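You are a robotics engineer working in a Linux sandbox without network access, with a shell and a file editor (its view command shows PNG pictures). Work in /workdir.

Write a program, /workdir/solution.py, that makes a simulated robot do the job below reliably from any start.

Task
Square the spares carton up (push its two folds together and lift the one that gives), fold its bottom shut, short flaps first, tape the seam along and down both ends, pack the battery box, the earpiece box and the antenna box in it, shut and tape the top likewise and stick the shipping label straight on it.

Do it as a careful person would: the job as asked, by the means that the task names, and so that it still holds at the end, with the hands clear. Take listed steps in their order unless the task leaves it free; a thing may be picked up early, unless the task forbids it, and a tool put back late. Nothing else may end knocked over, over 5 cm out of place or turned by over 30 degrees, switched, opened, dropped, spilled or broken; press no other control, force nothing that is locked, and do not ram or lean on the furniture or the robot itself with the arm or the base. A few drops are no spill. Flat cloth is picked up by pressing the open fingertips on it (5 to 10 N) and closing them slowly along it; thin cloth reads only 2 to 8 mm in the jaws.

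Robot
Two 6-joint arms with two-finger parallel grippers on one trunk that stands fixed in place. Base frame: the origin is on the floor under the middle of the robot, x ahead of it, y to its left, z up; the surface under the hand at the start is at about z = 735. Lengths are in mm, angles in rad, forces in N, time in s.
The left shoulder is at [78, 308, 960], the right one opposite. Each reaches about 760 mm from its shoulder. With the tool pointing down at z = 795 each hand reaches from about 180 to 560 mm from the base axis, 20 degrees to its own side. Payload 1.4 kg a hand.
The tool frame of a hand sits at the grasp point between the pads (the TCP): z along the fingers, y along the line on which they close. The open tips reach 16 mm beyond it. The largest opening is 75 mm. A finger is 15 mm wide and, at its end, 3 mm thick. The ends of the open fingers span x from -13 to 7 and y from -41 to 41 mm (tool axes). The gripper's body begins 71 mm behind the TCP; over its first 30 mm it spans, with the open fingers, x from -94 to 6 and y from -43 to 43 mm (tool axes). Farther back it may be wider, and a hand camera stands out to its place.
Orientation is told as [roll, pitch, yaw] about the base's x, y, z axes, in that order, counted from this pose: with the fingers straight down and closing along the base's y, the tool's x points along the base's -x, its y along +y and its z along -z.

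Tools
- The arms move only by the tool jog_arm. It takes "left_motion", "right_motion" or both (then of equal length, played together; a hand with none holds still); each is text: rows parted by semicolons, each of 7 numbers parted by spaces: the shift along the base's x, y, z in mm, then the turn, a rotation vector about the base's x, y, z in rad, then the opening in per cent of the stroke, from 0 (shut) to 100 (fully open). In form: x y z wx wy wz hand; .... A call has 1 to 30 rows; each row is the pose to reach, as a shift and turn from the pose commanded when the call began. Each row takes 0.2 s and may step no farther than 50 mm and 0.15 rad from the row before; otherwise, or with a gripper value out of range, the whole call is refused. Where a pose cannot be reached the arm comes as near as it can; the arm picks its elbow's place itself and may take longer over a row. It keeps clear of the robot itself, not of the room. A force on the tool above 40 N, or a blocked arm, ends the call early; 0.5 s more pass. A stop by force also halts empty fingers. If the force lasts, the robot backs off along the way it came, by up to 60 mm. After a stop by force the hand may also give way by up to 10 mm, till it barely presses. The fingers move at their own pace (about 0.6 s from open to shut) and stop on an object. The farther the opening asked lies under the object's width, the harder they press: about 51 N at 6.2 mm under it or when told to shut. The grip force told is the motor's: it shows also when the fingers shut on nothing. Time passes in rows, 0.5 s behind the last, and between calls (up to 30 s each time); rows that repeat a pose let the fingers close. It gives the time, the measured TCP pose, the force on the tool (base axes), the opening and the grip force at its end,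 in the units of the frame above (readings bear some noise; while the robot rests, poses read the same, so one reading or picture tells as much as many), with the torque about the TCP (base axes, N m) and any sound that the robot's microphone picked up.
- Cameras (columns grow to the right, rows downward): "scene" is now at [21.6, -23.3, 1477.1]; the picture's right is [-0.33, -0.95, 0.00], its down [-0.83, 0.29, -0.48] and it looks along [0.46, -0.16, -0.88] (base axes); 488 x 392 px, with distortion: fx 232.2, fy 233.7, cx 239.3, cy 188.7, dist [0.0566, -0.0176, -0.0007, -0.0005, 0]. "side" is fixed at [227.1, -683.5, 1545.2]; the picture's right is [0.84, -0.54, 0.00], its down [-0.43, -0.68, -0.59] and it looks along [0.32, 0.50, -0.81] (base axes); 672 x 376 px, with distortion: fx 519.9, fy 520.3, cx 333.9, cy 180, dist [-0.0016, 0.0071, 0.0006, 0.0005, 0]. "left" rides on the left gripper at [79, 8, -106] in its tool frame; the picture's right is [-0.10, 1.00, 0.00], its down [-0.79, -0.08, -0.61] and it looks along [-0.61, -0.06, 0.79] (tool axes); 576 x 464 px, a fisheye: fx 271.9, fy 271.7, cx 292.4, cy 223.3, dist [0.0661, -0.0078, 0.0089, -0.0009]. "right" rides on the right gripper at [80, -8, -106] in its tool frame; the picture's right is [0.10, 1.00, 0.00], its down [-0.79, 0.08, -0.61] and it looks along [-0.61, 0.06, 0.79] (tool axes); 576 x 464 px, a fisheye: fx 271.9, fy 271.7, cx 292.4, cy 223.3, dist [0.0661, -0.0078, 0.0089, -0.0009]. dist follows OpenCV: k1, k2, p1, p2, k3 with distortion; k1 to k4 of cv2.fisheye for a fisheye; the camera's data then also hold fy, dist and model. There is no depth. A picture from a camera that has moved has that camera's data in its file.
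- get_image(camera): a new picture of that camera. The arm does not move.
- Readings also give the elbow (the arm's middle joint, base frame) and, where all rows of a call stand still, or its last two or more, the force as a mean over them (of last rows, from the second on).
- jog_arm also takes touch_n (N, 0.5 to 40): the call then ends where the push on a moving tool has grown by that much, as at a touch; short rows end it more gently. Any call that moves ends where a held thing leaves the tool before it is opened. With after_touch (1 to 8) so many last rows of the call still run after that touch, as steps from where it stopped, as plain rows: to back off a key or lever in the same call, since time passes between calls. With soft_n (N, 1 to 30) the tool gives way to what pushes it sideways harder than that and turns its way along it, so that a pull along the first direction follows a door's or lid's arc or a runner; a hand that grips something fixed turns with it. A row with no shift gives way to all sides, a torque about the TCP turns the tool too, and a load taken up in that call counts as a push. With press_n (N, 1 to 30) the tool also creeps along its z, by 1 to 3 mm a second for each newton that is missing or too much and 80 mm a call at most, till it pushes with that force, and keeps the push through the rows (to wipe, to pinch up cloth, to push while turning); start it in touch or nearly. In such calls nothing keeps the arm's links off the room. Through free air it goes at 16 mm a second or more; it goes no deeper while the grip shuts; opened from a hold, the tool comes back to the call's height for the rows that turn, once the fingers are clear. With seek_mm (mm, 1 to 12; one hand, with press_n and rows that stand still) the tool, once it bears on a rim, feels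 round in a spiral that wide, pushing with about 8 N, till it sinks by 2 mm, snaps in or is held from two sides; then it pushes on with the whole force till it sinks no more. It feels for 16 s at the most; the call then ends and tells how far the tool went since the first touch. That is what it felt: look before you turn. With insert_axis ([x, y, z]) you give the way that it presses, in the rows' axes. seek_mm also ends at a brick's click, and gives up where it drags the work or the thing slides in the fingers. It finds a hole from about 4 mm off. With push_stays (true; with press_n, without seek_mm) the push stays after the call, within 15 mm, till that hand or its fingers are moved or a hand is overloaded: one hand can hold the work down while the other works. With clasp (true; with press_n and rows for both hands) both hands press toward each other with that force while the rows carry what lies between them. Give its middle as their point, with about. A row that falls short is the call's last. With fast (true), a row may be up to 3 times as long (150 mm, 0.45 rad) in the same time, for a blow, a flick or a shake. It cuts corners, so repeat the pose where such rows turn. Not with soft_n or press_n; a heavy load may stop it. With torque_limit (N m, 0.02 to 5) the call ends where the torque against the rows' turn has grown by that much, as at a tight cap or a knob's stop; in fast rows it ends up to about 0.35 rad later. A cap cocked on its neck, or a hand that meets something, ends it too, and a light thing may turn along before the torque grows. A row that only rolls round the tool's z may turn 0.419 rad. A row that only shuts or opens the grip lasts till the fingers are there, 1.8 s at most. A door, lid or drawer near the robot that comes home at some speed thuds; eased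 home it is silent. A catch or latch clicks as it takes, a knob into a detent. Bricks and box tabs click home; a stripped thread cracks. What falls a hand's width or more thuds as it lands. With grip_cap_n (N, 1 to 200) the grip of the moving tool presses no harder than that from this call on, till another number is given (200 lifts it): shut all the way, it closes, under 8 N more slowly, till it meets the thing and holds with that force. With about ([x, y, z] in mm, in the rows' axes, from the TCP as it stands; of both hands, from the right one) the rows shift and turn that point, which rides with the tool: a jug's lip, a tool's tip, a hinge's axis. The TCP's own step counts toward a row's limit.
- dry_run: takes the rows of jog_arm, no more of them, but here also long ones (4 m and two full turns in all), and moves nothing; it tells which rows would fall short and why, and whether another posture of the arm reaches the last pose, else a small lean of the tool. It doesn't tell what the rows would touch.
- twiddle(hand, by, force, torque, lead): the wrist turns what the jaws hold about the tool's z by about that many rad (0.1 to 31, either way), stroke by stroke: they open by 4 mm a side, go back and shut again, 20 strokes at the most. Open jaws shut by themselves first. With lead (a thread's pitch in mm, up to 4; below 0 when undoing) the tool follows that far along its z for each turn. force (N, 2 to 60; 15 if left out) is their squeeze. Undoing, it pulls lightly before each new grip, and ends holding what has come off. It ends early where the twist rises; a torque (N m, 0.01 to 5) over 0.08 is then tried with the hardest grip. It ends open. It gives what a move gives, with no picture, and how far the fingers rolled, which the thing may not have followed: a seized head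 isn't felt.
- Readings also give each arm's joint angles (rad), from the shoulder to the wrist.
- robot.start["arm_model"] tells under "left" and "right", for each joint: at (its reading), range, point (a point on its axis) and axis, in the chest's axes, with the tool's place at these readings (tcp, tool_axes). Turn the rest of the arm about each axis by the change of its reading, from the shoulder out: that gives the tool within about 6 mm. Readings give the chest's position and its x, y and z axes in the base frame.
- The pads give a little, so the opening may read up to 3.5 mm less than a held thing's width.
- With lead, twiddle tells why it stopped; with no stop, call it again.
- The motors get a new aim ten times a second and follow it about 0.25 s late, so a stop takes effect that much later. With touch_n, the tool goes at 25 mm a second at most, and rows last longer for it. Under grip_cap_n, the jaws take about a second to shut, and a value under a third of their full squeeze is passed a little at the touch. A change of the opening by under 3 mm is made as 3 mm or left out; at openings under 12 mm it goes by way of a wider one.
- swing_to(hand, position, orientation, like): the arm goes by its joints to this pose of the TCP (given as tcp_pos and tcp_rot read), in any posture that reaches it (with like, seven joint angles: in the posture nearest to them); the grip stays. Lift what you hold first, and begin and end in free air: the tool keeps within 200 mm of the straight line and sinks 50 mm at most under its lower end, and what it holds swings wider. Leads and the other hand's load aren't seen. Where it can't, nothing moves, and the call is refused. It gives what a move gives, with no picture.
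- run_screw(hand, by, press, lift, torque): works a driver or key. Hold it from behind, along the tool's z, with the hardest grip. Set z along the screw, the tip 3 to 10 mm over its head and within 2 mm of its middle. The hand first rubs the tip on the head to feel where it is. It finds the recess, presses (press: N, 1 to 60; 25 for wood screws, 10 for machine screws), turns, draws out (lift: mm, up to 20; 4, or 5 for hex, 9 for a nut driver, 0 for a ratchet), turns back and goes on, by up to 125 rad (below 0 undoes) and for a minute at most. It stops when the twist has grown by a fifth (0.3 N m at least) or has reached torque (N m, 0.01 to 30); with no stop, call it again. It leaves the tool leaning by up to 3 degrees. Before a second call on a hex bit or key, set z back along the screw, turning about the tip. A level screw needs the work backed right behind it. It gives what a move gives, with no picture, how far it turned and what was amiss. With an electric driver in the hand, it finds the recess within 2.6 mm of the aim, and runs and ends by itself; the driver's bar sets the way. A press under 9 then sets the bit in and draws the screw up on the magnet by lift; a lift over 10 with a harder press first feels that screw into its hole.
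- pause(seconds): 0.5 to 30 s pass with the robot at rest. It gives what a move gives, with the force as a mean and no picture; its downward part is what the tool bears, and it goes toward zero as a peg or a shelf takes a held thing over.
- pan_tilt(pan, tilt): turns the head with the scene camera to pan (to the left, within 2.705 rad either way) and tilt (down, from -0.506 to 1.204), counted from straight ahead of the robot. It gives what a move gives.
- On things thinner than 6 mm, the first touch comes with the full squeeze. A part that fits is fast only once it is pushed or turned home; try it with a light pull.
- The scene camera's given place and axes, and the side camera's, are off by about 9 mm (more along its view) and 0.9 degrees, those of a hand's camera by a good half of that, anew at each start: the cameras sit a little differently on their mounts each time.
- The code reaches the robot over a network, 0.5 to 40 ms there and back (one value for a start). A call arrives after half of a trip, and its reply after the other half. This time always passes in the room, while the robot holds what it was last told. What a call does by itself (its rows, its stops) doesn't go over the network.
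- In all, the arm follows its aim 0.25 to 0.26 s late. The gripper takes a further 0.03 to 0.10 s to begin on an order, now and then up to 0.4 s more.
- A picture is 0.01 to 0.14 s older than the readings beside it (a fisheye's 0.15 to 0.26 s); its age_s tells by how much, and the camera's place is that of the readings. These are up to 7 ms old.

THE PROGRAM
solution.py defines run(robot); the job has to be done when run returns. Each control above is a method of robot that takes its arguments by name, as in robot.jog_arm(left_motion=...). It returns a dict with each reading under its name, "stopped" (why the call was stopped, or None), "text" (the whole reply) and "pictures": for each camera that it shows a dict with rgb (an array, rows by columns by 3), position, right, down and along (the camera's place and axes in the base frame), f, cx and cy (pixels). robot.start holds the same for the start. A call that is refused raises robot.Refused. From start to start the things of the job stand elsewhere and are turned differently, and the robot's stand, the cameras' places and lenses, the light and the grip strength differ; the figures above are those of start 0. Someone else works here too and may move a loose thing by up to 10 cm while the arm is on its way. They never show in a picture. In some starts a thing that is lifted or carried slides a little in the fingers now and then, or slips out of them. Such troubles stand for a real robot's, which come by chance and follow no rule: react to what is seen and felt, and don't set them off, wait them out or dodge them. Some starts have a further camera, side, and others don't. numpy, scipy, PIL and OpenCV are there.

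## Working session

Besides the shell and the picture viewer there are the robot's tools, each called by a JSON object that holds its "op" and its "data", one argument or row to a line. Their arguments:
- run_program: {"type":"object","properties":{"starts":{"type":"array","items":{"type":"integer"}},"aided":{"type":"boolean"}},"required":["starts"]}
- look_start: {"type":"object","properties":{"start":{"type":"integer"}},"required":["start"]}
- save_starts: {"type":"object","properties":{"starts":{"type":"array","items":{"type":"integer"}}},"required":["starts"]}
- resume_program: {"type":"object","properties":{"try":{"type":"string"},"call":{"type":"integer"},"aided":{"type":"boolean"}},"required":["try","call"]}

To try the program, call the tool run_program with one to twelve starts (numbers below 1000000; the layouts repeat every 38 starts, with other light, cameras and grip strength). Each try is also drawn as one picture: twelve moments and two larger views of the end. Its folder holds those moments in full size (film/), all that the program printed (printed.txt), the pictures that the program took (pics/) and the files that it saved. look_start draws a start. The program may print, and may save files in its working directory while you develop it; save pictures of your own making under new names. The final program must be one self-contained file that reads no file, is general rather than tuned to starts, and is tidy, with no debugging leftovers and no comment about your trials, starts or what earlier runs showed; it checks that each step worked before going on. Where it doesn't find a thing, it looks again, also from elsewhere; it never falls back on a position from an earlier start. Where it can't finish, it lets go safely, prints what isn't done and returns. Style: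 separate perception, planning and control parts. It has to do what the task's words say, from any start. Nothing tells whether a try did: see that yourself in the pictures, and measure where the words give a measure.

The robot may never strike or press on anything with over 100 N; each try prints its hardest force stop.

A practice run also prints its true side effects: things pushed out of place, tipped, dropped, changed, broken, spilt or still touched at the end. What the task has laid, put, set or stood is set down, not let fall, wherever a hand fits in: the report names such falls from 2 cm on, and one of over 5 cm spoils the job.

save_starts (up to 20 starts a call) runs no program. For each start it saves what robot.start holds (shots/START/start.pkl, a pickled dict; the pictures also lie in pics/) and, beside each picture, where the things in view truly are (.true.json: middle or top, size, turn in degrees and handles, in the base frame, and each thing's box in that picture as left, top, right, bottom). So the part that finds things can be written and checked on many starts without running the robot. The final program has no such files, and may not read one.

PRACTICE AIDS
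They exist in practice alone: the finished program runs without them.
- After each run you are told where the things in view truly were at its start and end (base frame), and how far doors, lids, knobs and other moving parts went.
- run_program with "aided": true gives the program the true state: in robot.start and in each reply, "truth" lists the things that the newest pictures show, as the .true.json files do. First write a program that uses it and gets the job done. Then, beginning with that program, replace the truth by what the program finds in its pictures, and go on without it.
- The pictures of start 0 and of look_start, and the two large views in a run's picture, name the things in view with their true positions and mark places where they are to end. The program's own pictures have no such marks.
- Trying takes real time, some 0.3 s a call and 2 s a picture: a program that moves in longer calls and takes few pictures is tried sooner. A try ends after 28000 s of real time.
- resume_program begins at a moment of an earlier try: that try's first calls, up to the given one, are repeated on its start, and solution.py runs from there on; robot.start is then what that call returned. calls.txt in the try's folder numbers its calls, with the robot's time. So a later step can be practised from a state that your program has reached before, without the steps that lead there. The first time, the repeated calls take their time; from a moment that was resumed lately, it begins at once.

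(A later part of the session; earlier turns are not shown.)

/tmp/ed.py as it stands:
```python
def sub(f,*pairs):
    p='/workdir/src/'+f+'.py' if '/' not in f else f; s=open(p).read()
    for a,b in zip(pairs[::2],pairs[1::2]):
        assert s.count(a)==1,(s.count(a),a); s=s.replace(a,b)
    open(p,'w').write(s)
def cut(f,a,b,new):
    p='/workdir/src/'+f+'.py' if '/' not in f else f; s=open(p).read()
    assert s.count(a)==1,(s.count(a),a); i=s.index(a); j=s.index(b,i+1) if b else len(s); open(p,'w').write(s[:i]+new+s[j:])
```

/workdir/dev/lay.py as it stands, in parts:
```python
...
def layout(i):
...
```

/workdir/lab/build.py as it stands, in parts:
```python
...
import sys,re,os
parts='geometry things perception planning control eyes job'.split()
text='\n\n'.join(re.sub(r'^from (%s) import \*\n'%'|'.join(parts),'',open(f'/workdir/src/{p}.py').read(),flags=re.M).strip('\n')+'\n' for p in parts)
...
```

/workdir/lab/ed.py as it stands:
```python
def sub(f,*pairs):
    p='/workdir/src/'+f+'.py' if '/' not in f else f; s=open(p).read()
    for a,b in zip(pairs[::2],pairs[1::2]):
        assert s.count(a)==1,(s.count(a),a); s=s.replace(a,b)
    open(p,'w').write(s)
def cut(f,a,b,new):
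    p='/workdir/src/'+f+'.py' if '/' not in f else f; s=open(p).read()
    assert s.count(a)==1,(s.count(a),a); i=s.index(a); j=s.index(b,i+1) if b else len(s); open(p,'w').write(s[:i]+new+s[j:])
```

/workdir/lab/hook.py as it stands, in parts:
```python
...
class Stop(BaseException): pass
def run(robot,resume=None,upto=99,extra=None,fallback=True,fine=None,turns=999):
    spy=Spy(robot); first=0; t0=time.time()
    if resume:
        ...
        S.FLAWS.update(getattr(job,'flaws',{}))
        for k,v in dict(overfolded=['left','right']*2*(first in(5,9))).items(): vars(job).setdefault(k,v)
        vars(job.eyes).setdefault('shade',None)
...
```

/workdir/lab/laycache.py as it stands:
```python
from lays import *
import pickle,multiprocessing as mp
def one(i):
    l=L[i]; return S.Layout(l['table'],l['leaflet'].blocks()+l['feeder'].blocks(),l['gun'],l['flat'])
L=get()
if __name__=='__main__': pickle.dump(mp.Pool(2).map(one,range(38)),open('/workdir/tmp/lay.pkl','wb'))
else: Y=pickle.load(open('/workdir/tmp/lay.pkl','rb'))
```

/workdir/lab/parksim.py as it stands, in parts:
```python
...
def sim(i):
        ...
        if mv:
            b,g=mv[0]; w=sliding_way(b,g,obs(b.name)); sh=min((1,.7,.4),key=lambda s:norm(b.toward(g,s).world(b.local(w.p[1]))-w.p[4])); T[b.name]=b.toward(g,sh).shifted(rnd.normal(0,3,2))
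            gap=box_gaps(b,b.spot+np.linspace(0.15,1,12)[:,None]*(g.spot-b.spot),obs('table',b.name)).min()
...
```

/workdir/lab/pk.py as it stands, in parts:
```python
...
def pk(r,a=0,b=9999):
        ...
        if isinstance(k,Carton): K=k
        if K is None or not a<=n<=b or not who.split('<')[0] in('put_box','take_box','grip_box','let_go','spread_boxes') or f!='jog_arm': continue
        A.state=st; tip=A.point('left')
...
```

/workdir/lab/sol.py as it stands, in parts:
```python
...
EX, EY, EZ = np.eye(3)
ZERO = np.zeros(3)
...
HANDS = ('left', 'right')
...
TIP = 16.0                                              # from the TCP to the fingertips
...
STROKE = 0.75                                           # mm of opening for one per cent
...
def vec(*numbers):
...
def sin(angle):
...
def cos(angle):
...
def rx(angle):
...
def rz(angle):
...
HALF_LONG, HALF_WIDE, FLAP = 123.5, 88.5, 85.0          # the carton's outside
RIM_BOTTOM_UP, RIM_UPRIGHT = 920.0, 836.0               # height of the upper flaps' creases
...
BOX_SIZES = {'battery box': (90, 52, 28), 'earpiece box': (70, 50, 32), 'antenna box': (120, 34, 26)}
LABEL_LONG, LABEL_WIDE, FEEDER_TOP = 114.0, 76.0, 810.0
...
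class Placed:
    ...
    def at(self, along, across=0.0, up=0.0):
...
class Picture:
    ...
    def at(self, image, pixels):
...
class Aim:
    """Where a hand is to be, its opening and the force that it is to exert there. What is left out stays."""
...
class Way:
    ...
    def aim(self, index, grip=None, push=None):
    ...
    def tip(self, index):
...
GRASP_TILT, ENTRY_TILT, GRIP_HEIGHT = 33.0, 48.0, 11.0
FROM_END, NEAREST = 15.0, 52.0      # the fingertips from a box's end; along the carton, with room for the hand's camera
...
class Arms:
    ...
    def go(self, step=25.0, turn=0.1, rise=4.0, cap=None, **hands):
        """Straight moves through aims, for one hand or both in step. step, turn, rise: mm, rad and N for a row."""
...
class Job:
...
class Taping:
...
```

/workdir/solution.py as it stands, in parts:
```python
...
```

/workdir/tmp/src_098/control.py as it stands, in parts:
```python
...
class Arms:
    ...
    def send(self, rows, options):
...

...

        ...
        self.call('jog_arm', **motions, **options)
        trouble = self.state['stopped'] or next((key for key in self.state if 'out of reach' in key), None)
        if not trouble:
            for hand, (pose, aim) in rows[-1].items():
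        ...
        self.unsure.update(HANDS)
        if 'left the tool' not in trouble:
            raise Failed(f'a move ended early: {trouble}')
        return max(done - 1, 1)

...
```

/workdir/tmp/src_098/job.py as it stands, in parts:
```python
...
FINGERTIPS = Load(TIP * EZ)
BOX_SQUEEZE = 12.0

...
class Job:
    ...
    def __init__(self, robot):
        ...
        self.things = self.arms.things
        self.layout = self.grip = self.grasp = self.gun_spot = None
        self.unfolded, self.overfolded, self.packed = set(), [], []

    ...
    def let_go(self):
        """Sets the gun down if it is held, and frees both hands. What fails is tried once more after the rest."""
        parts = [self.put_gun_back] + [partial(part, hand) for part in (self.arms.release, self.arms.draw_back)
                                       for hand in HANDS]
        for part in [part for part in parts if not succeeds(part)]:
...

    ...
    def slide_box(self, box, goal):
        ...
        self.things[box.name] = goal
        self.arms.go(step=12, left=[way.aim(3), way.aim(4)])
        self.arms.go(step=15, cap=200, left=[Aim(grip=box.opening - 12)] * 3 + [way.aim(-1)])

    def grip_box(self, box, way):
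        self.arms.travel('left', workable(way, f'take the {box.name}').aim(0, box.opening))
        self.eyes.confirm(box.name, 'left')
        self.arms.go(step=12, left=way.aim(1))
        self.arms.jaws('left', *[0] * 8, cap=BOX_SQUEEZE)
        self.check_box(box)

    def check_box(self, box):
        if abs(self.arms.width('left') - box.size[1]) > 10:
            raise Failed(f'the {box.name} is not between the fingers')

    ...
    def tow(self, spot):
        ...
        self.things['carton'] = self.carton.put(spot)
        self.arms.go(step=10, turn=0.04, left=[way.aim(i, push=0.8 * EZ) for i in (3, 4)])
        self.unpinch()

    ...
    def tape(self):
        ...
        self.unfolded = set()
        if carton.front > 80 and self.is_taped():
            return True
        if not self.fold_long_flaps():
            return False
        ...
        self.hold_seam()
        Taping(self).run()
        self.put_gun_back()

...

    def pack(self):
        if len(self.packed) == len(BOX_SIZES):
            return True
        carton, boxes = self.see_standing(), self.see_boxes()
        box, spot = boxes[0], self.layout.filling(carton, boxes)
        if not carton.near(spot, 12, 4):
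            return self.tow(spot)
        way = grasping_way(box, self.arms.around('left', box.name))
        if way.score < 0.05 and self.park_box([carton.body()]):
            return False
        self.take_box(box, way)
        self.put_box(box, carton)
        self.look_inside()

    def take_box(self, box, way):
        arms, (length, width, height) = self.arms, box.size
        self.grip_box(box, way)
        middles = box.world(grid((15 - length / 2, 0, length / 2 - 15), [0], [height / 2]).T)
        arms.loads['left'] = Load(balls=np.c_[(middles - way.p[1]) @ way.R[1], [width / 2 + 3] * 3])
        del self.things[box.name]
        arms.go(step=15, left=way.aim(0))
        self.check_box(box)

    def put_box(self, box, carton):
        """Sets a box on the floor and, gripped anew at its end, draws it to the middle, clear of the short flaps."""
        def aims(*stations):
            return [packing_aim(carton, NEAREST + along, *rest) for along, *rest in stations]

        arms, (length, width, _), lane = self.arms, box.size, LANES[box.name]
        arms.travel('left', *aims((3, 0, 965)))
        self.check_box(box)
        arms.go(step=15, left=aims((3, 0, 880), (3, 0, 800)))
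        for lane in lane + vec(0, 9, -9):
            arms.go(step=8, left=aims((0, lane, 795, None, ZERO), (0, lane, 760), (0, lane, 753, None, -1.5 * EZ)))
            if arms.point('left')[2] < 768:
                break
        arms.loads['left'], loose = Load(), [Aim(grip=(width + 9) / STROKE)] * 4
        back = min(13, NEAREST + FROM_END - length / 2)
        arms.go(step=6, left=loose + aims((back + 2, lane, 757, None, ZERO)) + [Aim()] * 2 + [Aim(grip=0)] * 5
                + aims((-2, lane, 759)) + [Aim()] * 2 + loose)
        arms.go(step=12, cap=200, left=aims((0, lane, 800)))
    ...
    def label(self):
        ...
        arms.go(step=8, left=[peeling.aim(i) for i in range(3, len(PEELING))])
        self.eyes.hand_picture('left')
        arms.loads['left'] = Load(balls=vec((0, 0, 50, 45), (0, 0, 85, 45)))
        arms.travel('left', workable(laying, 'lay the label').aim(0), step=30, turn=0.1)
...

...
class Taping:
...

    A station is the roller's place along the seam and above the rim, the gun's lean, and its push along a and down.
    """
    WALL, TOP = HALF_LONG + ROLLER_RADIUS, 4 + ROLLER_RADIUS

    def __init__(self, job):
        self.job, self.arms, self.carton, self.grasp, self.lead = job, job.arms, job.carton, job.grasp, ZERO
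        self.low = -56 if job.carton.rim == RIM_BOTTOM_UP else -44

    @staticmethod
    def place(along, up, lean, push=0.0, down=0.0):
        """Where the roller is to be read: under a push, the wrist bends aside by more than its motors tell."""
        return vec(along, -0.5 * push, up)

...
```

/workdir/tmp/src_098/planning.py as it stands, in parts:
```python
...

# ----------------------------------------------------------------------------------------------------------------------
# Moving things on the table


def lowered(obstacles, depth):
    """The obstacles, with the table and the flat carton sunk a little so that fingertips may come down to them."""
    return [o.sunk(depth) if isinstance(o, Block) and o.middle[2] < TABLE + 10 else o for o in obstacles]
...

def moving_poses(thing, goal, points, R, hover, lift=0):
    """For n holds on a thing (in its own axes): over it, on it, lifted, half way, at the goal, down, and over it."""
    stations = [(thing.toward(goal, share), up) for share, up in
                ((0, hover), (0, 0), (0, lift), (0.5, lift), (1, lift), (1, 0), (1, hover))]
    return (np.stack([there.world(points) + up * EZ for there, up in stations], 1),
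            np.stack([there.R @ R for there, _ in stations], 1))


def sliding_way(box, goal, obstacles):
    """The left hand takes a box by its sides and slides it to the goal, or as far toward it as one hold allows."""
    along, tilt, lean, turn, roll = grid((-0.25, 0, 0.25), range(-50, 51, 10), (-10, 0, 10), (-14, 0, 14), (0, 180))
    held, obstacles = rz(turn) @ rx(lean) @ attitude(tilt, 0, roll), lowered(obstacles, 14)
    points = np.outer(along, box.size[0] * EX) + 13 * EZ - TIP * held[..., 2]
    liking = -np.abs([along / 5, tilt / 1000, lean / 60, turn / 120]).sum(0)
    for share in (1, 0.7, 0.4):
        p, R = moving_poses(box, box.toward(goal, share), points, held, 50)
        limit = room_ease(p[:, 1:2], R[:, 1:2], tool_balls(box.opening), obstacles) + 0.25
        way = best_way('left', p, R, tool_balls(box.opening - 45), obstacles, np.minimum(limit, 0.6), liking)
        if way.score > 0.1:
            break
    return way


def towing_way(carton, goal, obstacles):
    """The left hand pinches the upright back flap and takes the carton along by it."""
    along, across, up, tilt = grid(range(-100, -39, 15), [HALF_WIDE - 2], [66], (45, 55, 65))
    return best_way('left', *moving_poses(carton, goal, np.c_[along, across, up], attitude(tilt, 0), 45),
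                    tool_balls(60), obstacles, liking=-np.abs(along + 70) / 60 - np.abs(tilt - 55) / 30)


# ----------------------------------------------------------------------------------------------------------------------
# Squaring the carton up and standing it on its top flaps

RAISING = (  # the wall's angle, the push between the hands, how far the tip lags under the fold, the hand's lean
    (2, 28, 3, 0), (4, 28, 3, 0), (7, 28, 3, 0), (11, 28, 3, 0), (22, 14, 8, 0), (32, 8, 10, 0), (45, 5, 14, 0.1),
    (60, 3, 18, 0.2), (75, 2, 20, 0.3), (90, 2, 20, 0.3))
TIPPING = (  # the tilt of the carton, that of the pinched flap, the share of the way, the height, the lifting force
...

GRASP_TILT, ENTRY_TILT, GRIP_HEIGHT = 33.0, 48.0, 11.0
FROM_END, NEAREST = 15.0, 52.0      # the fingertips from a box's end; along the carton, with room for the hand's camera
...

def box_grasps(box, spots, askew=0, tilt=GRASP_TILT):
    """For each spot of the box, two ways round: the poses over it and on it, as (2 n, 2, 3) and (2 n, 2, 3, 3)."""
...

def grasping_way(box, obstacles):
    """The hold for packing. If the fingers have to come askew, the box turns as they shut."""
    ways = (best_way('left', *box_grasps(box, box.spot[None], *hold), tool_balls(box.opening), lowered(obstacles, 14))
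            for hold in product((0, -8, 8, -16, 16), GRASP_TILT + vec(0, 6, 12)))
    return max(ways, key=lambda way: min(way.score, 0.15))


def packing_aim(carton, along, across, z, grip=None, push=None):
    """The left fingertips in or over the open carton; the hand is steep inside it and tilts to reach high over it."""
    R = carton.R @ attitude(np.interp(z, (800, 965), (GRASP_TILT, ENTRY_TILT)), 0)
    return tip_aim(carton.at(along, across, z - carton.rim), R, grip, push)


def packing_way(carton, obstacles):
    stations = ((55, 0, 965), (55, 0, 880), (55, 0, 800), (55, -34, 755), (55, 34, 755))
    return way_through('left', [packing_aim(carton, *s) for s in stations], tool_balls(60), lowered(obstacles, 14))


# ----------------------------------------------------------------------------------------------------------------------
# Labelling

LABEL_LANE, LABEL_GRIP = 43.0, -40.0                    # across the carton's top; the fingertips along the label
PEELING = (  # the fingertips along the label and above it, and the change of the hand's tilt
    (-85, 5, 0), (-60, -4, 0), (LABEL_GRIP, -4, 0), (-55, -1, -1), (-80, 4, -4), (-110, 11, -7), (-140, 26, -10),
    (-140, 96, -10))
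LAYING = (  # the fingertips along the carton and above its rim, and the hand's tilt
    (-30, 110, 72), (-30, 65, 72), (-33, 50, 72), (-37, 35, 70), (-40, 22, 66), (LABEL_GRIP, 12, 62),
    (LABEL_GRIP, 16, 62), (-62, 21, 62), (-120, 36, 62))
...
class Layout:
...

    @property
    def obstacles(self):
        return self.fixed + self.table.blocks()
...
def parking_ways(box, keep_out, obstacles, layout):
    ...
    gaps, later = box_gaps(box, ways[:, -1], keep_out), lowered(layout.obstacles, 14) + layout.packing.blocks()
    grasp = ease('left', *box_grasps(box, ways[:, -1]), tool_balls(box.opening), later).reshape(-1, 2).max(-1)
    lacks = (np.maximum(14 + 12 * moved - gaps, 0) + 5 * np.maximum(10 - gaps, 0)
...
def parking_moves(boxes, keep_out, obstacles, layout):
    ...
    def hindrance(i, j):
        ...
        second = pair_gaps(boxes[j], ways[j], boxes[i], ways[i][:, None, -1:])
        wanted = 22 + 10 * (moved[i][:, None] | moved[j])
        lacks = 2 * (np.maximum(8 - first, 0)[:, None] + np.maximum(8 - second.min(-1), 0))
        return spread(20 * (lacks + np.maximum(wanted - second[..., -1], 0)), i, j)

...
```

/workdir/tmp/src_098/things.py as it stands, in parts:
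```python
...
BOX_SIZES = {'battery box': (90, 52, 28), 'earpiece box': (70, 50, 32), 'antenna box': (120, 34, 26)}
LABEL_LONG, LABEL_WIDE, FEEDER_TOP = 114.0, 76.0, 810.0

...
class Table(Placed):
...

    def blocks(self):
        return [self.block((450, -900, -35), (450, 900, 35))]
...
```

View /workdir/v/a.png

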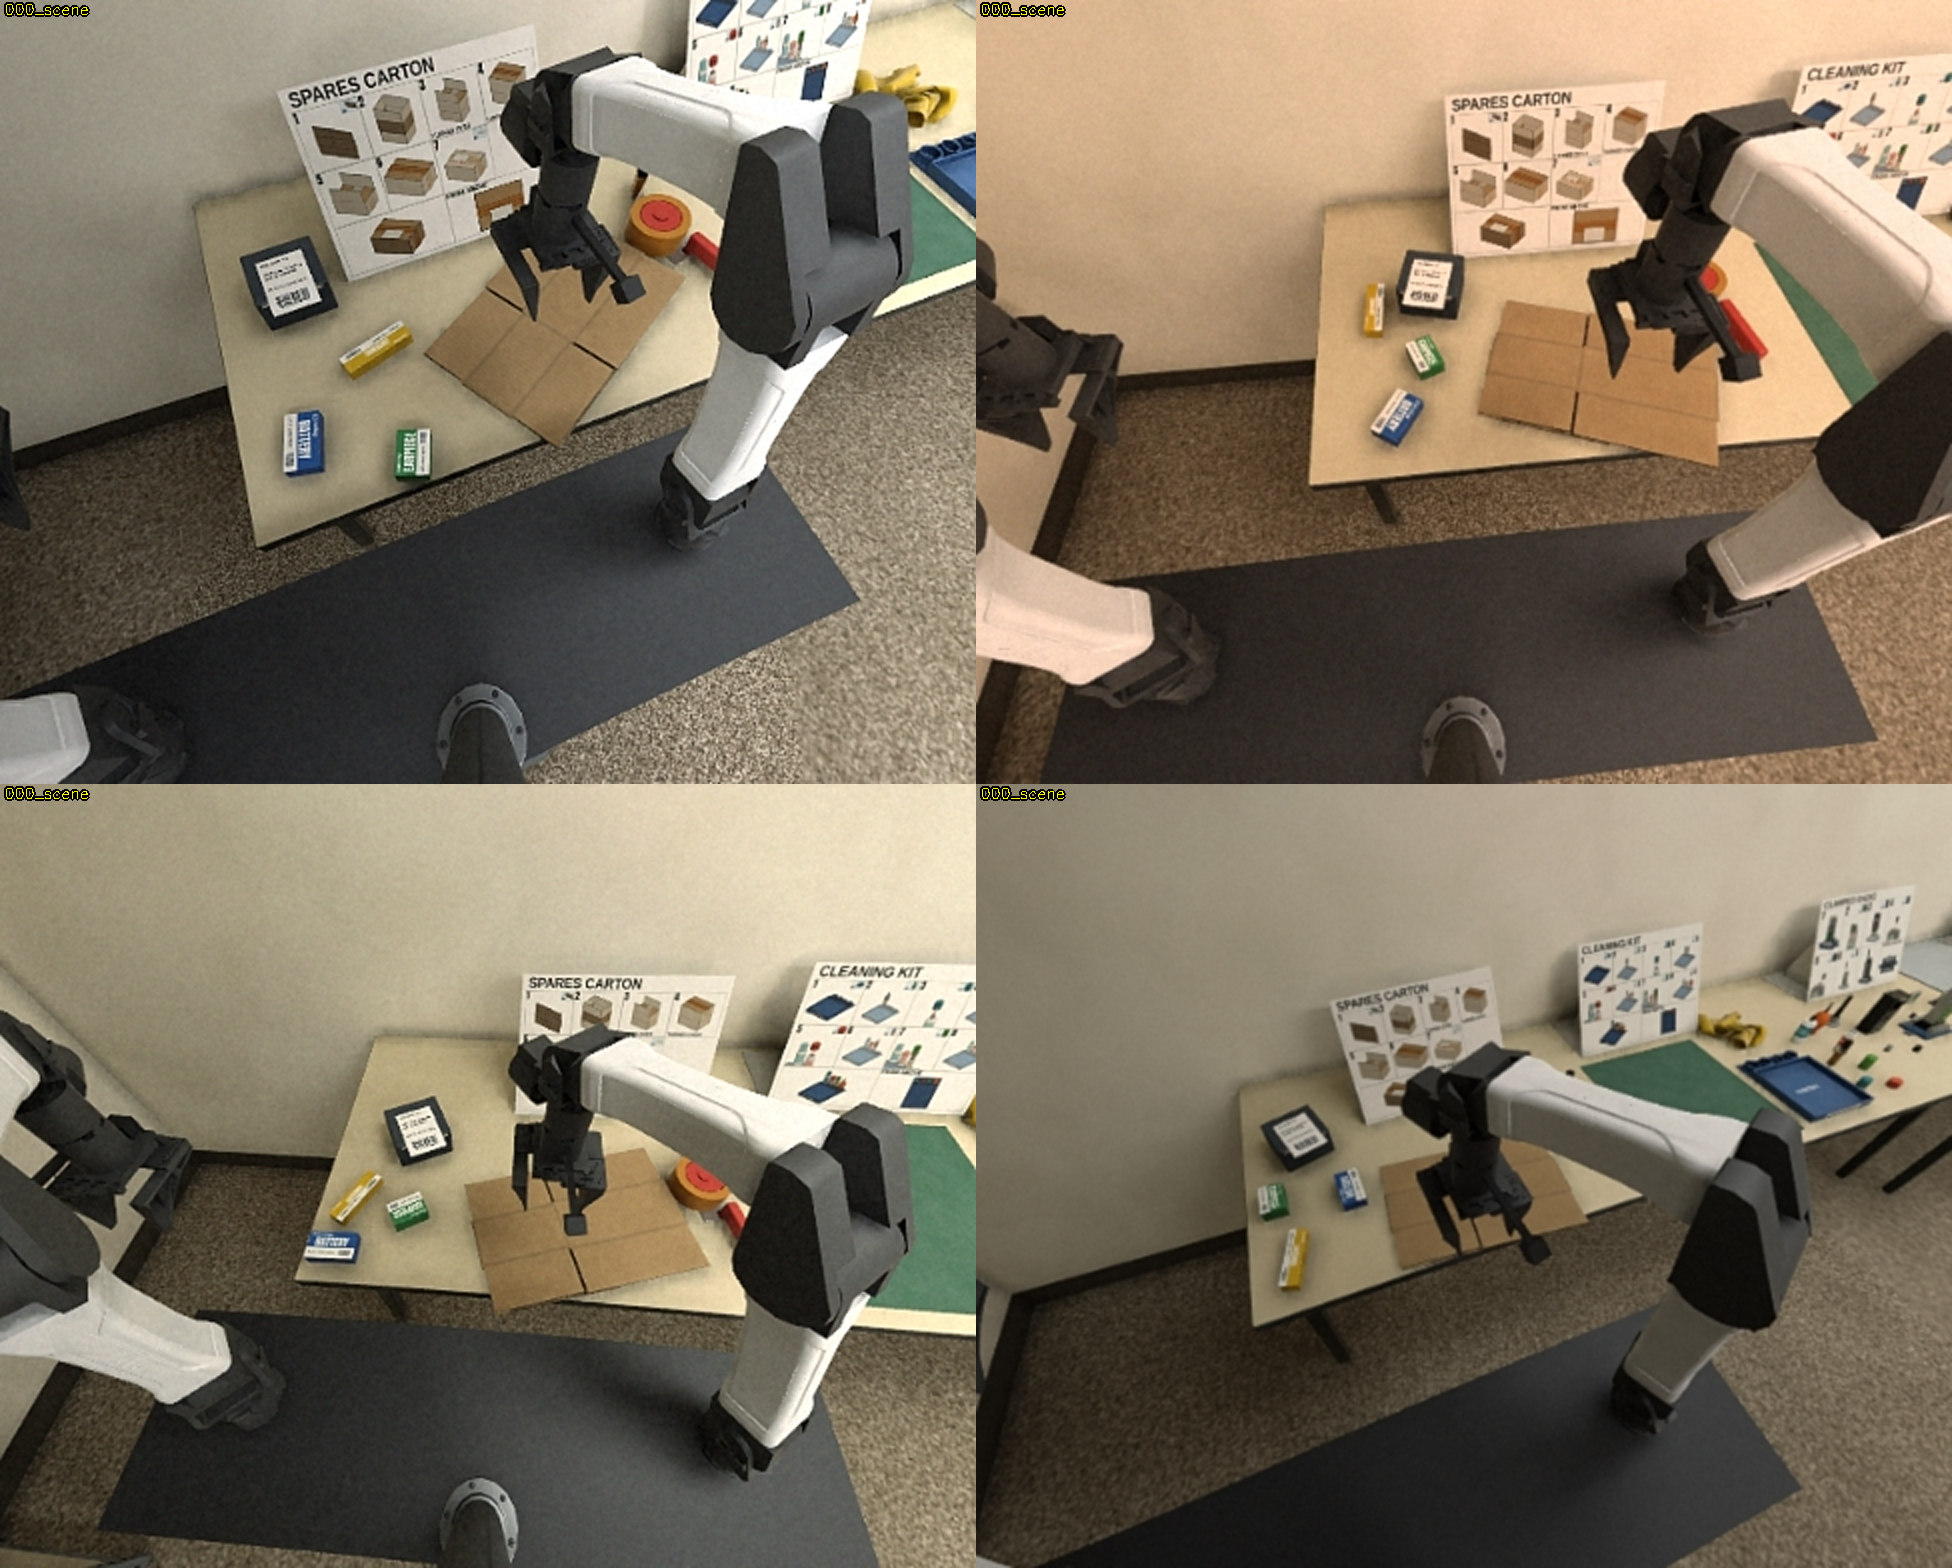

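```bash
cd /workdir; export OMP_NUM_THREADS=1 PYTHONPATH=$PYTHONPATH:lab:tmp; cat > tmp/e.py <<'E'
from ed import *
cut('things','''    @property
    def opening(self):''','    def blocks(self):','')
cut('planning','def moving_poses(','def towing_way(','''def moving_poses(thing, goal, points, R, hover, lift=0):
    """For n holds on a thing (in its own axes): over it, on it, the stations CARRYING, down at the goal, and over it."""
    stations = [(0, hover), (0, 0), *product(np.linspace(0, 1, CARRYING.stop - 2), [lift]), (1, 0), (1, hover)]
    stations = [(thing.toward(goal, share), up) for share, up in stations]
    return (np.stack([there.world(points) + up * EZ for there, up in stations], 1),
            np.stack([there.R @ R for there, _ in stations], 1))


def opening_for(box, obstacles):
    """How far the fingers open to take a box: less where something stands close beside it."""
    sides = box.world(grid((-20, 0, 20), box.size[1] * vec(-0.5, 0.5), [30]).T)
    gap = min(obstacle.gap(sides).min() for obstacle in obstacles)
    return min(100, (box.size[1] + np.clip(gap - 3, 12, 26)) / STROKE)


def box_holding_way(box, p, R, obstacles, liking=0.0):
    """The best of n ways for the left hand that start over a box and on it. The fingers may graze its neighbours."""
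    opening, obstacles = opening_for(box, obstacles), lowered(obstacles, 14)
    limit = room_ease(p[:, 1:2], R[:, 1:2], tool_balls(opening), obstacles) + 0.25
    return best_way('left', p, R, tool_balls(opening - 45), obstacles, np.minimum(limit, 0.6), liking)


def sliding_way(box, goal, obstacles):
    """The left hand takes a box by its sides and slides it to the goal, or as far toward it as one hold allows."""
    along, tilt, lean, turn, roll = grid((-0.25, 0, 0.25), range(-50, 51, 10), (-10, 0, 10), (-14, 0, 14), (0, 180))
    held = rz(turn) @ rx(lean) @ attitude(tilt, 0, roll)
    points = np.outer(along, box.size[0] * EX) + 13 * EZ - TIP * held[..., 2]
    liking = -np.abs([along / 5, tilt / 1000, lean / 60, turn / 120]).sum(0)
    for share in (1, 0.7, 0.4):
        way = box_holding_way(box, *moving_poses(box, box.toward(goal, share), points, held, 50), obstacles, liking)
        if way.score > 0.1:
            break
    return way


''')
sub('planning','''# Moving things on the table

''','''# Moving things on the table

CARRYING = range(3, 11)                                 # the stations of moving_poses that take a thing along

''',
'''wanted = 22 + 10 * (moved[i][:, None] | moved[j])
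        lacks = 2 * (np.maximum(8 - first, 0)[:, None] + np.maximum(8 - second.min(-1), 0))
        return spread(20 * (lacks + np.maximum(wanted - second[..., -1], 0)), i, j)''',
'''wanted, gaps = 22 + 10 * (moved[i][:, None] | moved[j]), second[..., -1]
        lacks = 2 * (np.maximum(8 - first, 0)[:, None] + np.maximum(8 - second.min(-1), 0) + np.maximum(18 - gaps, 0))
        return spread(20 * (lacks + np.maximum(wanted - gaps, 0)), i, j)''',
'tool_balls(box.opening), later)','tool_balls(90), later)')
cut('planning','GRASP_TILT, ENTRY_TILT','def box_grasps','''GRASP_TILT, GRIP_HEIGHT, FROM_END = 33.0, 11.0, 30.0    # the hold on a box: near its middle, so that it hangs level
HOVER = 1030.0                                          # from this height a box clears the flaps, however it hangs
ENTRY, NEAREST = 62.0, 42.0                             # the fingertips along the carton, with room for the camera
FAR_END = 56.0                                          # beyond this, a box is in the way of the short flaps
INNER_LANE, OUTER_LANE = 28.0, 48.0                     # across the carton


''')
cut('planning','def grasping_way(','# ------','''def grasping_way(box, obstacles):
    """The hold for packing. If the fingers have to come askew, the box turns as they shut."""
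    ways = (box_holding_way(box, *box_grasps(box, box.spot[None], *hold), obstacles)
            for hold in product((0, -8, 8, -16, 16), GRASP_TILT + vec(0, 6, 12)))
    return max(ways, key=lambda way: min(way.score, 0.15))


def laying_aims(box, way):
    """Lays a box back where it was taken, in an arc about its near end, so that it lies flat even if it hung."""
    onward = unit(way.R[1][:, 2] * vec(1, 1, 0))
    return [Aim(way.p[1] + (box.size[0] - FROM_END + 10) * ((cos(angle) - 1) * onward + sin(angle) * EZ), way.R[1])
            for angle in range(75, -1, -15)]


def packing_aim(carton, along, across, z, grip=None, push=None):
    """The left fingertips in or over the open carton. The hand tilts to reach high, and leans away from a near wall."""
    lean = 12 * np.sign(across) * ramp(abs(across), INNER_LANE + 9, OUTER_LANE)
    R = carton.R @ rx(lean) @ attitude(np.interp(z, (800, HOVER), (GRASP_TILT, 56)), 0)
    return tip_aim(carton.at(along, across, z - carton.rim), R, grip, push)


def packing_way(carton, obstacles):
    stations = [(ENTRY, 0, z) for z in (HOVER, 950, 880, 800)] + [(NEAREST, side * OUTER_LANE, 758) for side in (-1, 1)]
    return way_through('left', [packing_aim(carton, *s) for s in stations], tool_balls(60), lowered(obstacles, 14))


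''')
sub('job','BOX_SQUEEZE = 12.0','BOX_SQUEEZE = 22.0',
'self.layout = self.grip = self.grasp = self.gun_spot = None\n        self.unfolded, self.overfolded, self.packed = set(), [], []',
'self.layout = self.grip = self.grasp = self.gun_spot = self.carried = None\n        self.unfolded, self.overfolded, self.packed, self.unchecked, self.tapings = set(), [], set(), False, 0',
'parts = [self.put_gun_back] + [partial(part, hand) for part in (self.arms.release, self.arms.draw_back)\n                                       for hand in HANDS]',
'parts = [self.put_gun_back, self.put_box_back]\n        parts += [partial(part, hand) for part in (self.arms.release, self.arms.draw_back) for hand in HANDS]',
'Sets the gun down if it is held,','Sets down what is held,',
'''        self.arms.go(step=12, left=[way.aim(3), way.aim(4)])
        self.arms.go(step=15, cap=200, left=[Aim(grip=box.opening - 12)] * 3 + [way.aim(-1)])''',
'''        self.arms.go(step=12, left=[way.aim(i) for i in CARRYING])
        self.arms.go(step=15, cap=200, left=[Aim(grip=(box.size[1] + 14) / STROKE)] * 3 + [way.aim(-1)])''',
'''        self.arms.travel('left', workable(way, f'take the {box.name}').aim(0, box.opening))''',
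'''        opening = opening_for(box, self.arms.obstacles(box.name))
        self.arms.travel('left', workable(way, f'take the {box.name}').aim(0, opening))''',
'*[0] * 8, cap','*[0] * 10, cap',
"if abs(self.arms.width('left') - box.size[1]) > 10:","if np.abs(self.arms.width('left') + 1 - box.size[1:]).min() > 4:",
'for i in (3, 4)])\n        self.unpinch','for i in CARRYING])\n        self.unpinch',
"        self.eyes.hand_picture('left')\n","",
'''        if carton.front > 80 and self.is_taped():
''','''        if carton.front > 80 and self.is_taped():
            self.tapings = 0
''',
'''        Taping(self).run()
''','''        self.tapings += 1
        Taping(self, (7, 0, -7)[self.tapings % 3]).run()
''',
'''    A station is the roller's place along the seam and above the rim, the gun's lean, and its push along a and down.
''','''    A station is the roller's place along the seam and above the rim, the gun's lean, and its push along a and down.
    The roller cannot be seen on the right end, so runs that follow a miss climb it a little aside.
''',
'def __init__(self, job):','def __init__(self, job, aside):',
'''        self.low = -56 if job.carton.rim == RIM_BOTTOM_UP else -44

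    @staticmethod
    def place(along, up, lean, push=0.0, down=0.0):''','''        self.aside, self.low = aside, -56 if job.carton.rim == RIM_BOTTOM_UP else -44

    def place(self, along, up, lean, push=0.0, down=0.0):''',
'return vec(along, -0.5 * push, up)','return vec(along, self.aside * (along > HALF_LONG) - 2.5 - 0.25 * push, up)')
cut('job','    def pack(self):','    # Labelling','''    def pack(self):
        if self.unchecked:
            self.look_inside(self.see_standing())
        if len(self.packed) == len(BOX_SIZES):
            return True
        carton, boxes = self.see_standing(), self.see_boxes()
        box, spot = boxes[0], self.layout.filling(carton, boxes)
        if not carton.near(spot, 12, 4):
            return self.tow(spot)
        way = grasping_way(box, self.arms.around('left', box.name))
        if way.score < 0.05 and self.park_box([carton.body()]):
            return False
        self.take_box(box, way)
        self.put_box(box, carton)
        self.look_inside(carton)

    def take_box(self, box, way):
        """Lifts a box, and takes it over the carton with room for it to swing down in the fingers."""
        arms, (length, width, height) = self.arms, box.size
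        self.grip_box(box, way)
        level = box.world(grid((15 - length / 2, 0, length / 2 - 15), [0], [height / 2]).T)
        middles = np.r_[level, [way.tip(1) - (length - FROM_END - width / 2) * EZ]]
        arms.loads['left'] = Load(balls=np.c_[(middles - way.p[1]) @ way.R[1], [width / 2 + 3] * 4])
        self.carried, self.unchecked = (self.things.pop(box.name), way), True
        arms.go(step=15, left=way.aim(0))
        self.check_box(box)
        arms.travel('left', packing_aim(self.carton, ENTRY, 0, HOVER))
        self.check_box(box)
        self.eyes.hand_picture('left')
        self.eyes.confirm('carton')

    def put_box_back(self):
        """Lays a box that is still in the fingers back on the table."""
        arms, (box, way) = self.arms, self.carried or (None, None)
        if box and arms.width('left') > 15:
            if norm(self.carton.local(arms.point('left'))[:2]) < HALF_WIDE:
                arms.go(step=15, left=[packing_aim(self.carton, ENTRY, 0, z, push=ZERO)
                                       for z in np.linspace(max(arms.point('left')[2], 780), HOVER, 4)])
            aims = laying_aims(box, way)
            arms.travel('left', aims[0])
            arms.go(step=10, left=aims + [Aim()] * 2 + [Aim(grip=(box.size[1] + 14) / STROKE)] * 3 + [way.aim(0)])
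            self.things[box.name] = box
        self.carried = None

    def put_box(self, box, carton):
        """Sets a box on the floor and, gripped anew at its end, takes it to its lane, clear of the short flaps."""
        def aims(*stations):
            return [packing_aim(carton, *station) for station in stations]

        def along():
            return carton.local(arms.point('left'))[0]

        arms, side, still = self.arms, BOX_SIDES[box.name], [Aim()] * 2
        loose = [Aim(grip=(arms.width('left') + 10) / STROKE)] * 4
        arms.go(step=15, left=aims((ENTRY, 0, 950), (ENTRY, 0, 880), (ENTRY, 0, 800)))
        for lane in side * INNER_LANE + vec(0, 9, -9):
            arms.go(step=8, left=aims((46, lane, 795, None, ZERO), (46, lane, 760), (46, lane, 753, None, -1.5 * EZ)))
            if arms.point('left')[2] < 768:
                break
        arms.loads['left'], self.carried, end = Load(), None, along() + FROM_END
        arms.go(step=6, left=loose + aims((end - 7, lane, 756, None, ZERO)) + still + [Aim(grip=0)] * 5)
        near, outer = max(along() - end + max(FAR_END, box.size[0] / 2) - 4, NEAREST - 4), side * OUTER_LANE or lane
        arms.go(step=6, left=aims((near, lane, 760), (near, outer, 763), (near, outer, 757)) + still + loose)
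        arms.go(step=12, cap=200, left=aims((near, outer, 785), (NEAREST, 0, 800)))
        if side > 0:
            arms.go(step=8, left=[Aim(grip=0)] * 3 + aims((NEAREST, 0, 755), (NEAREST - 8, 0, 755)))
            arms.jaws('left', 20, 40, 55, 70, 85, 85, 85, 50, 40)
            arms.go(step=12, left=aims((NEAREST, 0, 800)))
        arms.go(step=18, left=aims((ENTRY, 0, 805), (ENTRY, 0, 880), (ENTRY, 0, 965)))

    def look_inside(self, carton):
        """Notes which boxes lie in the carton. One that was seen there may be hidden by the next."""
        picture = self.eyes.look_at('left', carton.at(0, 0, -75), EZ, 320)
        self.packed.update(name for name in BOX_SIZES if is_inside(picture, carton, name))
        self.unchecked = False

''')
sub('things',"LABEL_LONG, LABEL_WIDE, FEEDER_TOP =","BOX_SIDES = {'battery box': -1, 'earpiece box': 1, 'antenna box': 0}            # where they go, across the carton\nLABEL_LONG, LABEL_WIDE, FEEDER_TOP =")
sub('control','''        trouble = self.state['stopped'] or next((key for key in self.state if 'out of reach' in key), None)
''','''        short = next((f'{key}: {value}' for key, value in self.state.items() if 'out of reach' in key), None)
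        trouble = self.state['stopped'] or short
''','''        if 'left the tool' not in trouble:
            raise Failed(f'a move ended early: {trouble}')
        return max(done - 1, 1)''','''        if 'left the tool' in trouble:
            return max(done - 1, 1)
        lack = re.search(r'short by ([\\d.]+) mm and ([\\d.]+) rad', trouble)
        if lack and float(lack[1]) < 8 and float(lack[2]) < 0.12:
            return done
        raise Failed(f'a move ended early: {trouble}')''')
E
python3 tmp/e.py; grep -n "opening" src/*.py | grep "box\.opening"; grep -h "out of reach" runs/098_start4/log.txt | cut -c1-420 | head -3; sed -i 's/-w.p\[4\]))/-w.p[-3]))/' lab/parksim.py; python3 lab/build.py dev
```

```text
src/job.py:173:        self.arms.go(step=15, cap=200, left=[Aim(grip=box.opening - 12)] * 3 + [way.aim(-1)])
src/job.py:176:        self.arms.travel('left', workable(way, f'take the {box.name}').aim(0, box.opening))
src/planning.py:503:    ways = (best_way('left', *box_grasps(box, box.spot[None], *hold), tool_balls(box.opening), lowered(obstacles, 14))
#377 t693 put_box<pack  L[ 454 -172  797] F[ 1 -1  0] w43.1  {'left hand out of reach, approached as far as the arm can': "row 1 (row 1: the arm can't take that pose from this posture; short by 0.0 mm and 0.087 rad)"} 
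!! Trouble: a move ended early: left hand out of reach, approached as far as the arm can.
2832 lines; 17 longTraceback (most recent call last):
  File "/workdir/tmp/e.py", line 54, in <module>
    cut('planning','GRASP_TILT, ENTRY_TILT','def box_grasps','''GRASP_TILT, GRIP_HEIGHT, FROM_END = 33.0, 11.0, 30.0    # the hold on a box: near its middle, so that it hangs level
    ~~~^^^^^^^^^^^^^^^^^^^^^^^^^^^^^^^^^^^^^^^^^^^^^^^^^^^^^^^^^^^^^^^^^^^^^^^^^^^^^^^^^^^^^^^^^^^^^^^^^^^^^^^^^^^^^^^^^^^^^^^^^^^^^^^^^^^^^^^^^^^^^^^^^^^^^^^^^^^^^^^^^^^^^^^^^^^^^
    HOVER = 1030.0                                          # from this height a box clears the flaps, however it hangs
    ^^^^^^^^^^^^^^^^^^^^^^^^^^^^^^^^^^^^^^^^^^^^^^^^^^^^^^^^^^^^^^^^^^^^^^^^^^^^^^^^^^^^^^^^^^^^^^^^^^^^^^^^^^^^^^^^^^^
    ...<4 lines>...
    
    
    ''')
    ^^^^
  File "/workdir/lab/ed.py", line 8, in cut
    assert s.count(a)==1,(s.count(a),a); i=s.index(a); j=s.index(b,i+1) if b else len(s); open(p,'w').write(s[:i]+new+s[j:])
           ^^^^^^^^^^^^^
AssertionError: (2, 'GRASP_TILT, ENTRY_TILT')
```

```bash
cd /workdir; export OMP_NUM_THREADS=1 PYTHONPATH=$PYTHONPATH:lab:tmp; cp tmp/src_098/*.py src/; sed -i "s/cut('planning','GRASP_TILT, ENTRY_TILT',/cut('planning','GRASP_TILT, ENTRY_TILT, GRIP',/" tmp/e.py; python3 tmp/e.py; python3 - <<'E'
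from ed import *
sub('/workdir/lab/hook.py',"fine=None,turns=999):\n","fine=None,turns=999,sets={}):\n    vars(S).update(sets)\n","*2*(first in(5,9))).items(): vars(job).setdefault(k,v)","*2*(first in(5,9)),carried=None,unchecked=False,tapings=0).items(): vars(job).setdefault(k,v)\n        job.packed=set(job.packed)")
sub('/workdir/lab/pk.py',"'spread_boxes'","'put_box_back'")
E
python3 lab/build.py dev upto=7 "resume=('098_start27',309)" "sets={'BOX_SQUEEZE':45}"
```

```text
2874 lines; 17 long
```

{"op": "resume_program", "data": {
  "try": "098_start27",
  "call": 309,
  "aided": true
}}

```text
start 27: the program ran to its end; ended at 688 s after 79 calls; force stops 0; side effects: ship earpiece is still touched; picture: runs/099_start27/film.png
truly, at the start (base frame, mm): spares carton middle [400.0, -195.0, 737.0], turned -90.0 degrees; battery box middle [413.0, -3.0, 749.0], turned -147.0 degrees; spares carton inside top [355.0, -195.0, 823.0], turned -90.0 degrees; earpiece box middle [492.0, 173.0, 751.0], turned 6.0 degrees; antenna box middle [275.0, 130.0, 748.0], turned -44.0 degrees; shipping label middle [550.0, 50.0, 810.0], turned -90.0 degrees; spares carton left bottom flap middle [310.0, -160.0, 744.0], turned to 0.0 degrees (shut 90.0, open 0.0); spares carton front bottom flap middle [306.0, -195.0, 737.0], turned to 0.0 degrees (shut 90.0, open 0.0); spares carton left wall middle [400.0, -160.0, 744.0], turned to 2.0 degrees (shut 90.0, open 0.0); spares carton back bottom flap middle [306.0, -365.0, 747.0], turned to 0.0 degrees (shut 90.0, open 0.0); spares carton left top flap middle [490.0, -160.0, 744.0], turned to 0.0 degrees (shut 90.0, open 0.0); spares carton front top flap middle [494.0, -195.0, 737.0], turned to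 0.0 degrees (shut 90.0, open 0.0); spares carton back wall middle [400.0, -365.0, 747.0], turned to 178.0 degrees (shut 90.0, open 0.0); spares carton right bottom flap middle [310.0, -400.0, 740.0], turned to -0.0 degrees (shut 90.0, open 0.0); spares carton right wall middle [400.0, -400.0, 740.0], turned to 2.0 degrees (shut 90.0, open 0.0); spares carton back top flap middle [494.0, -365.0, 747.0], turned to 0.0 degrees (shut 90.0, open 0.0)
truly, at the end (base frame, mm): spares carton middle [485.0, -81.0, 787.0], turned -61.0 degrees; battery box middle [386.0, -153.0, 755.0], turned -61.0 degrees; spares carton inside top [410.0, -123.0, 743.0], turned -61.0 degrees; earpiece box middle [540.0, 145.0, 751.0], turned 26.0 degrees; antenna box middle [275.0, 130.0, 748.0], turned -44.0 degrees; shipping label middle [550.0, 50.0, 810.0], turned -90.0 degrees; label feeder middle [576.0, 50.0, 772.0], turned -90.0 degrees; spares carton left wall middle [352.0, -20.0, 787.0], turned to 87.7 degrees (shut 90.0, open 0.0); spares carton front top flap middle [484.0, -81.0, 881.0], turned to 1.5 degrees (shut 90.0, open 0.0); spares carton left bottom flap middle [374.0, -56.0, 741.0], turned to 89.9 degrees (shut 90.0, open 0.0); spares carton left top flap middle [352.0, -20.0, 877.0], turned to 0.6 degrees (shut 90.0, open 0.0); spares carton front bottom flap middle [448.0, -102.0, 737.0], turned to 90.2 degrees (shut 90.0, open 0.0); red tape gun middle [368.0, -659.0, 764.0], turned 37.0 degrees; spares carton back bottom flap middle [375.0, -150.0, 737.0], turned to 90.2 degrees (shut 90.0, open 0.0); spares carton right bottom flap middle [448.0, -195.0, 741.0], turned to 89.9 degrees (shut 90.0, open 0.0); spares carton back wall middle [337.0, -171.0, 787.0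], turned to 92.3 degrees (shut 90.0, open 0.0)
truly, parts that move: spares carton left bottom flap turns from 90 (shut) to 0 (open) degrees: 0 at the start, 0 to 146.8 on the way, 89.9 at the end; spares carton front bottom flap turns from 90 (shut) to 0 (open) degrees: 0 at the start, -0.6 to 90.3 on the way, 90.2 at the end; spares carton left wall turns from 90 (shut) to 0 (open) degrees: 2 at the start, 2 to 135 on the way, 87.7 at the end; spares carton back bottom flap turns from 90 (shut) to 0 (open) degrees: 0 at the start, -10.4 to 90.3 on the way, 90.2 at the end; spares carton left top flap turns from 90 (shut) to 0 (open) degrees: 0 at the start, 0 to 1.5 on the way, 0.6 at the end; spares carton front top flap turns from 90 (shut) to 0 (open) degrees: 0 at the start, -0.6 to 1.7 on the way, 1.5 at the end; spares carton back wall turns from 90 (shut) to 0 (open) degrees: 178 at the start, 45 to 178 on the way, 92.3 at the end; spares carton right bottom flap turns from 90 (shut) to 0 (open) degrees: -0 at the start, -0 to 148.4 on the way, 89.9 at the end
#317 Trouble: the battery box is not between the fingers.
#329 Trouble: the battery box is not between the fingers.
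#361 Trouble: the earpiece box is not between the fingers.
```

```bash
cd /workdir; export OMP_NUM_THREADS=1 PYTHONPATH=$PYTHONPATH:lab:tmp; python3 lab/pk.py 99/27; python3 lab/mv.py 99/27 309 400; grep "SEE.*box" runs/099_start27/log.txt | grep -v antenna
```

```text
314 gri -231 88 815 w75 (bat tip -16 -1 66 t0)  
316 gri -222 93 758 w75 (bat tip -21 -60 9 t0)  
317 gri -227 88 747 w0 (bat tip -16 -54 -1 t0)  
318 let -227 88 747 w0  
319 let -231 63 790 w0  
320 let -227 55 863 w0  
326 gri -174 82 820 w65 (bat tip 11 0 71 t0)  
328 gri -178 92 761 w65 (bat tip 13 2 12 t0)  
329 gri -179 91 759 w0 (bat tip 14 -2 10 t0)  
330 let -179 91 759 w0  
331 let -192 113 788 w0  
332 let -195 120 828 w0  
338 gri -180 93 818 w75  
340 gri -181 103 760 w74 (bat tip 15 3 11 t0)  
341 gri -183 104 753 w51 (bat tip 8 -2 4 t0)  
342 tak -188 103 809 w51 (bat tip 7 -1 5 t1)  
343 tak 49 11 1014 w51 bat 44 3 1002 y1 t20  
346 put 47 9 796 w51 bat 37 8 788 y1 t2  
347 put 44 -14 764 w51 bat 35 -13 756 y-1 t0 ear -208 239 751 y-83 t0 ant -290 4 748 y17 t0  
348 put 69 -15 758 w52 bat 35 -13 756 y-1 t4  
349 put 44 -33 761 w62 bat 11 -34 755 y0 t3  
350 put 41 11 795 w62  
351 put 60 11 960 w62  
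358 gri -204 243 815 w75 bat 14 -34 755 y0 t3 (ear tip 4 0 64 t0)  
360 gri -200 249 765 w74  
361 gri -202 253 762 w0 (ear tip 10 25 11 t0)  
362 let -202 253 762 w0  
363 let -205 223 793 w0 bat 11 -34 755 y0 t3 (ear tip -15 27 42 t0)  
364 let -207 214 864 w0  
371 gri -176 257 800 w61 bat 14 -34 755 y0 t3 (ear tip 14 -2 49 t0)  
373 gri -175 262 763 w61  
374 gri -176 265 759 w0 (ear tip 20 6 8 t0)  
375 let -176 265 759 w0  
376 let -187 254 798 w0  
377 let -189 250 873 w0  
384 gri -177 227 799 w62 bat 11 -34 755 y0 t3 (ear tip -17 2 48 t0)  
386 gri -175 228 792 w61  
387 gri -171 230 758 w0  
310 see_carton  bat [ 401  140  749 -147    0] ear [520 172 751  36   0] ant [275 130 748 -44   0] red [ 368 -659  764   37    0] 
316 grip_box L[423 143 759] w75 bat [ 440   81  749 -145    0] 
317 grip_box L[417 146 747] w0 bat [ 436   92  749 -144    0] 
341 grip_box L[428  79 754] w51 bat [ 435   85  749 -126    0] 
342 take_box L[424  84 809] w51 bat [ 429   89  804 -127    1] 
343 take_box L[ 450 -171 1014] w51 bat [ 441 -169 1002  -62   20] 
346 put_box L[ 447 -168  796] w51 bat [ 442 -160  788  -62    2] 
347 put_box L[ 421 -172  765] w51 bat [ 417 -164  756  -62    0] 
348 put_box L[ 432 -194  759] w52 bat [ 417 -163  756  -62    4] 
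349 put_box L[ 403 -181  762] w62 bat [ 386 -153  755  -61    3] 
361 grip_box L[533 177 762] w0 ear [539 150 751  34   0] 
363 let_go L[507 163 794] w0 ear [536 150 751  36   0] 
374 grip_box L[556 160 759] w0 ear [540 145 751  26   0] 
   SEE battery box 403 140 31.3 | true 401 140 -147.0
   SEE earpiece box 521 173 214.0 | true 520 172 36.0
   SEE battery box 437 92 35.4 | true 436 92 -144.0
   SEE earpiece box 521 173 35.5 | true 520 172 36.0
   SEE battery box 438 90 35.9 | true 438 90 -143.0
   SEE earpiece box 521 173 35.3 | true 520 172 36.0
   SEE earpiece box 521 173 35.2 | true 520 172 36.0
   SEE earpiece box 538 151 36.0 | true 536 150 36.0
   SEE earpiece box 537 152 212.7 | true 536 150 36.0
   SEE earpiece box 541 146 25.5 | true 540 145 26.0
   SEE earpiece box 541 147 204.6 | true 540 145 26.0
```

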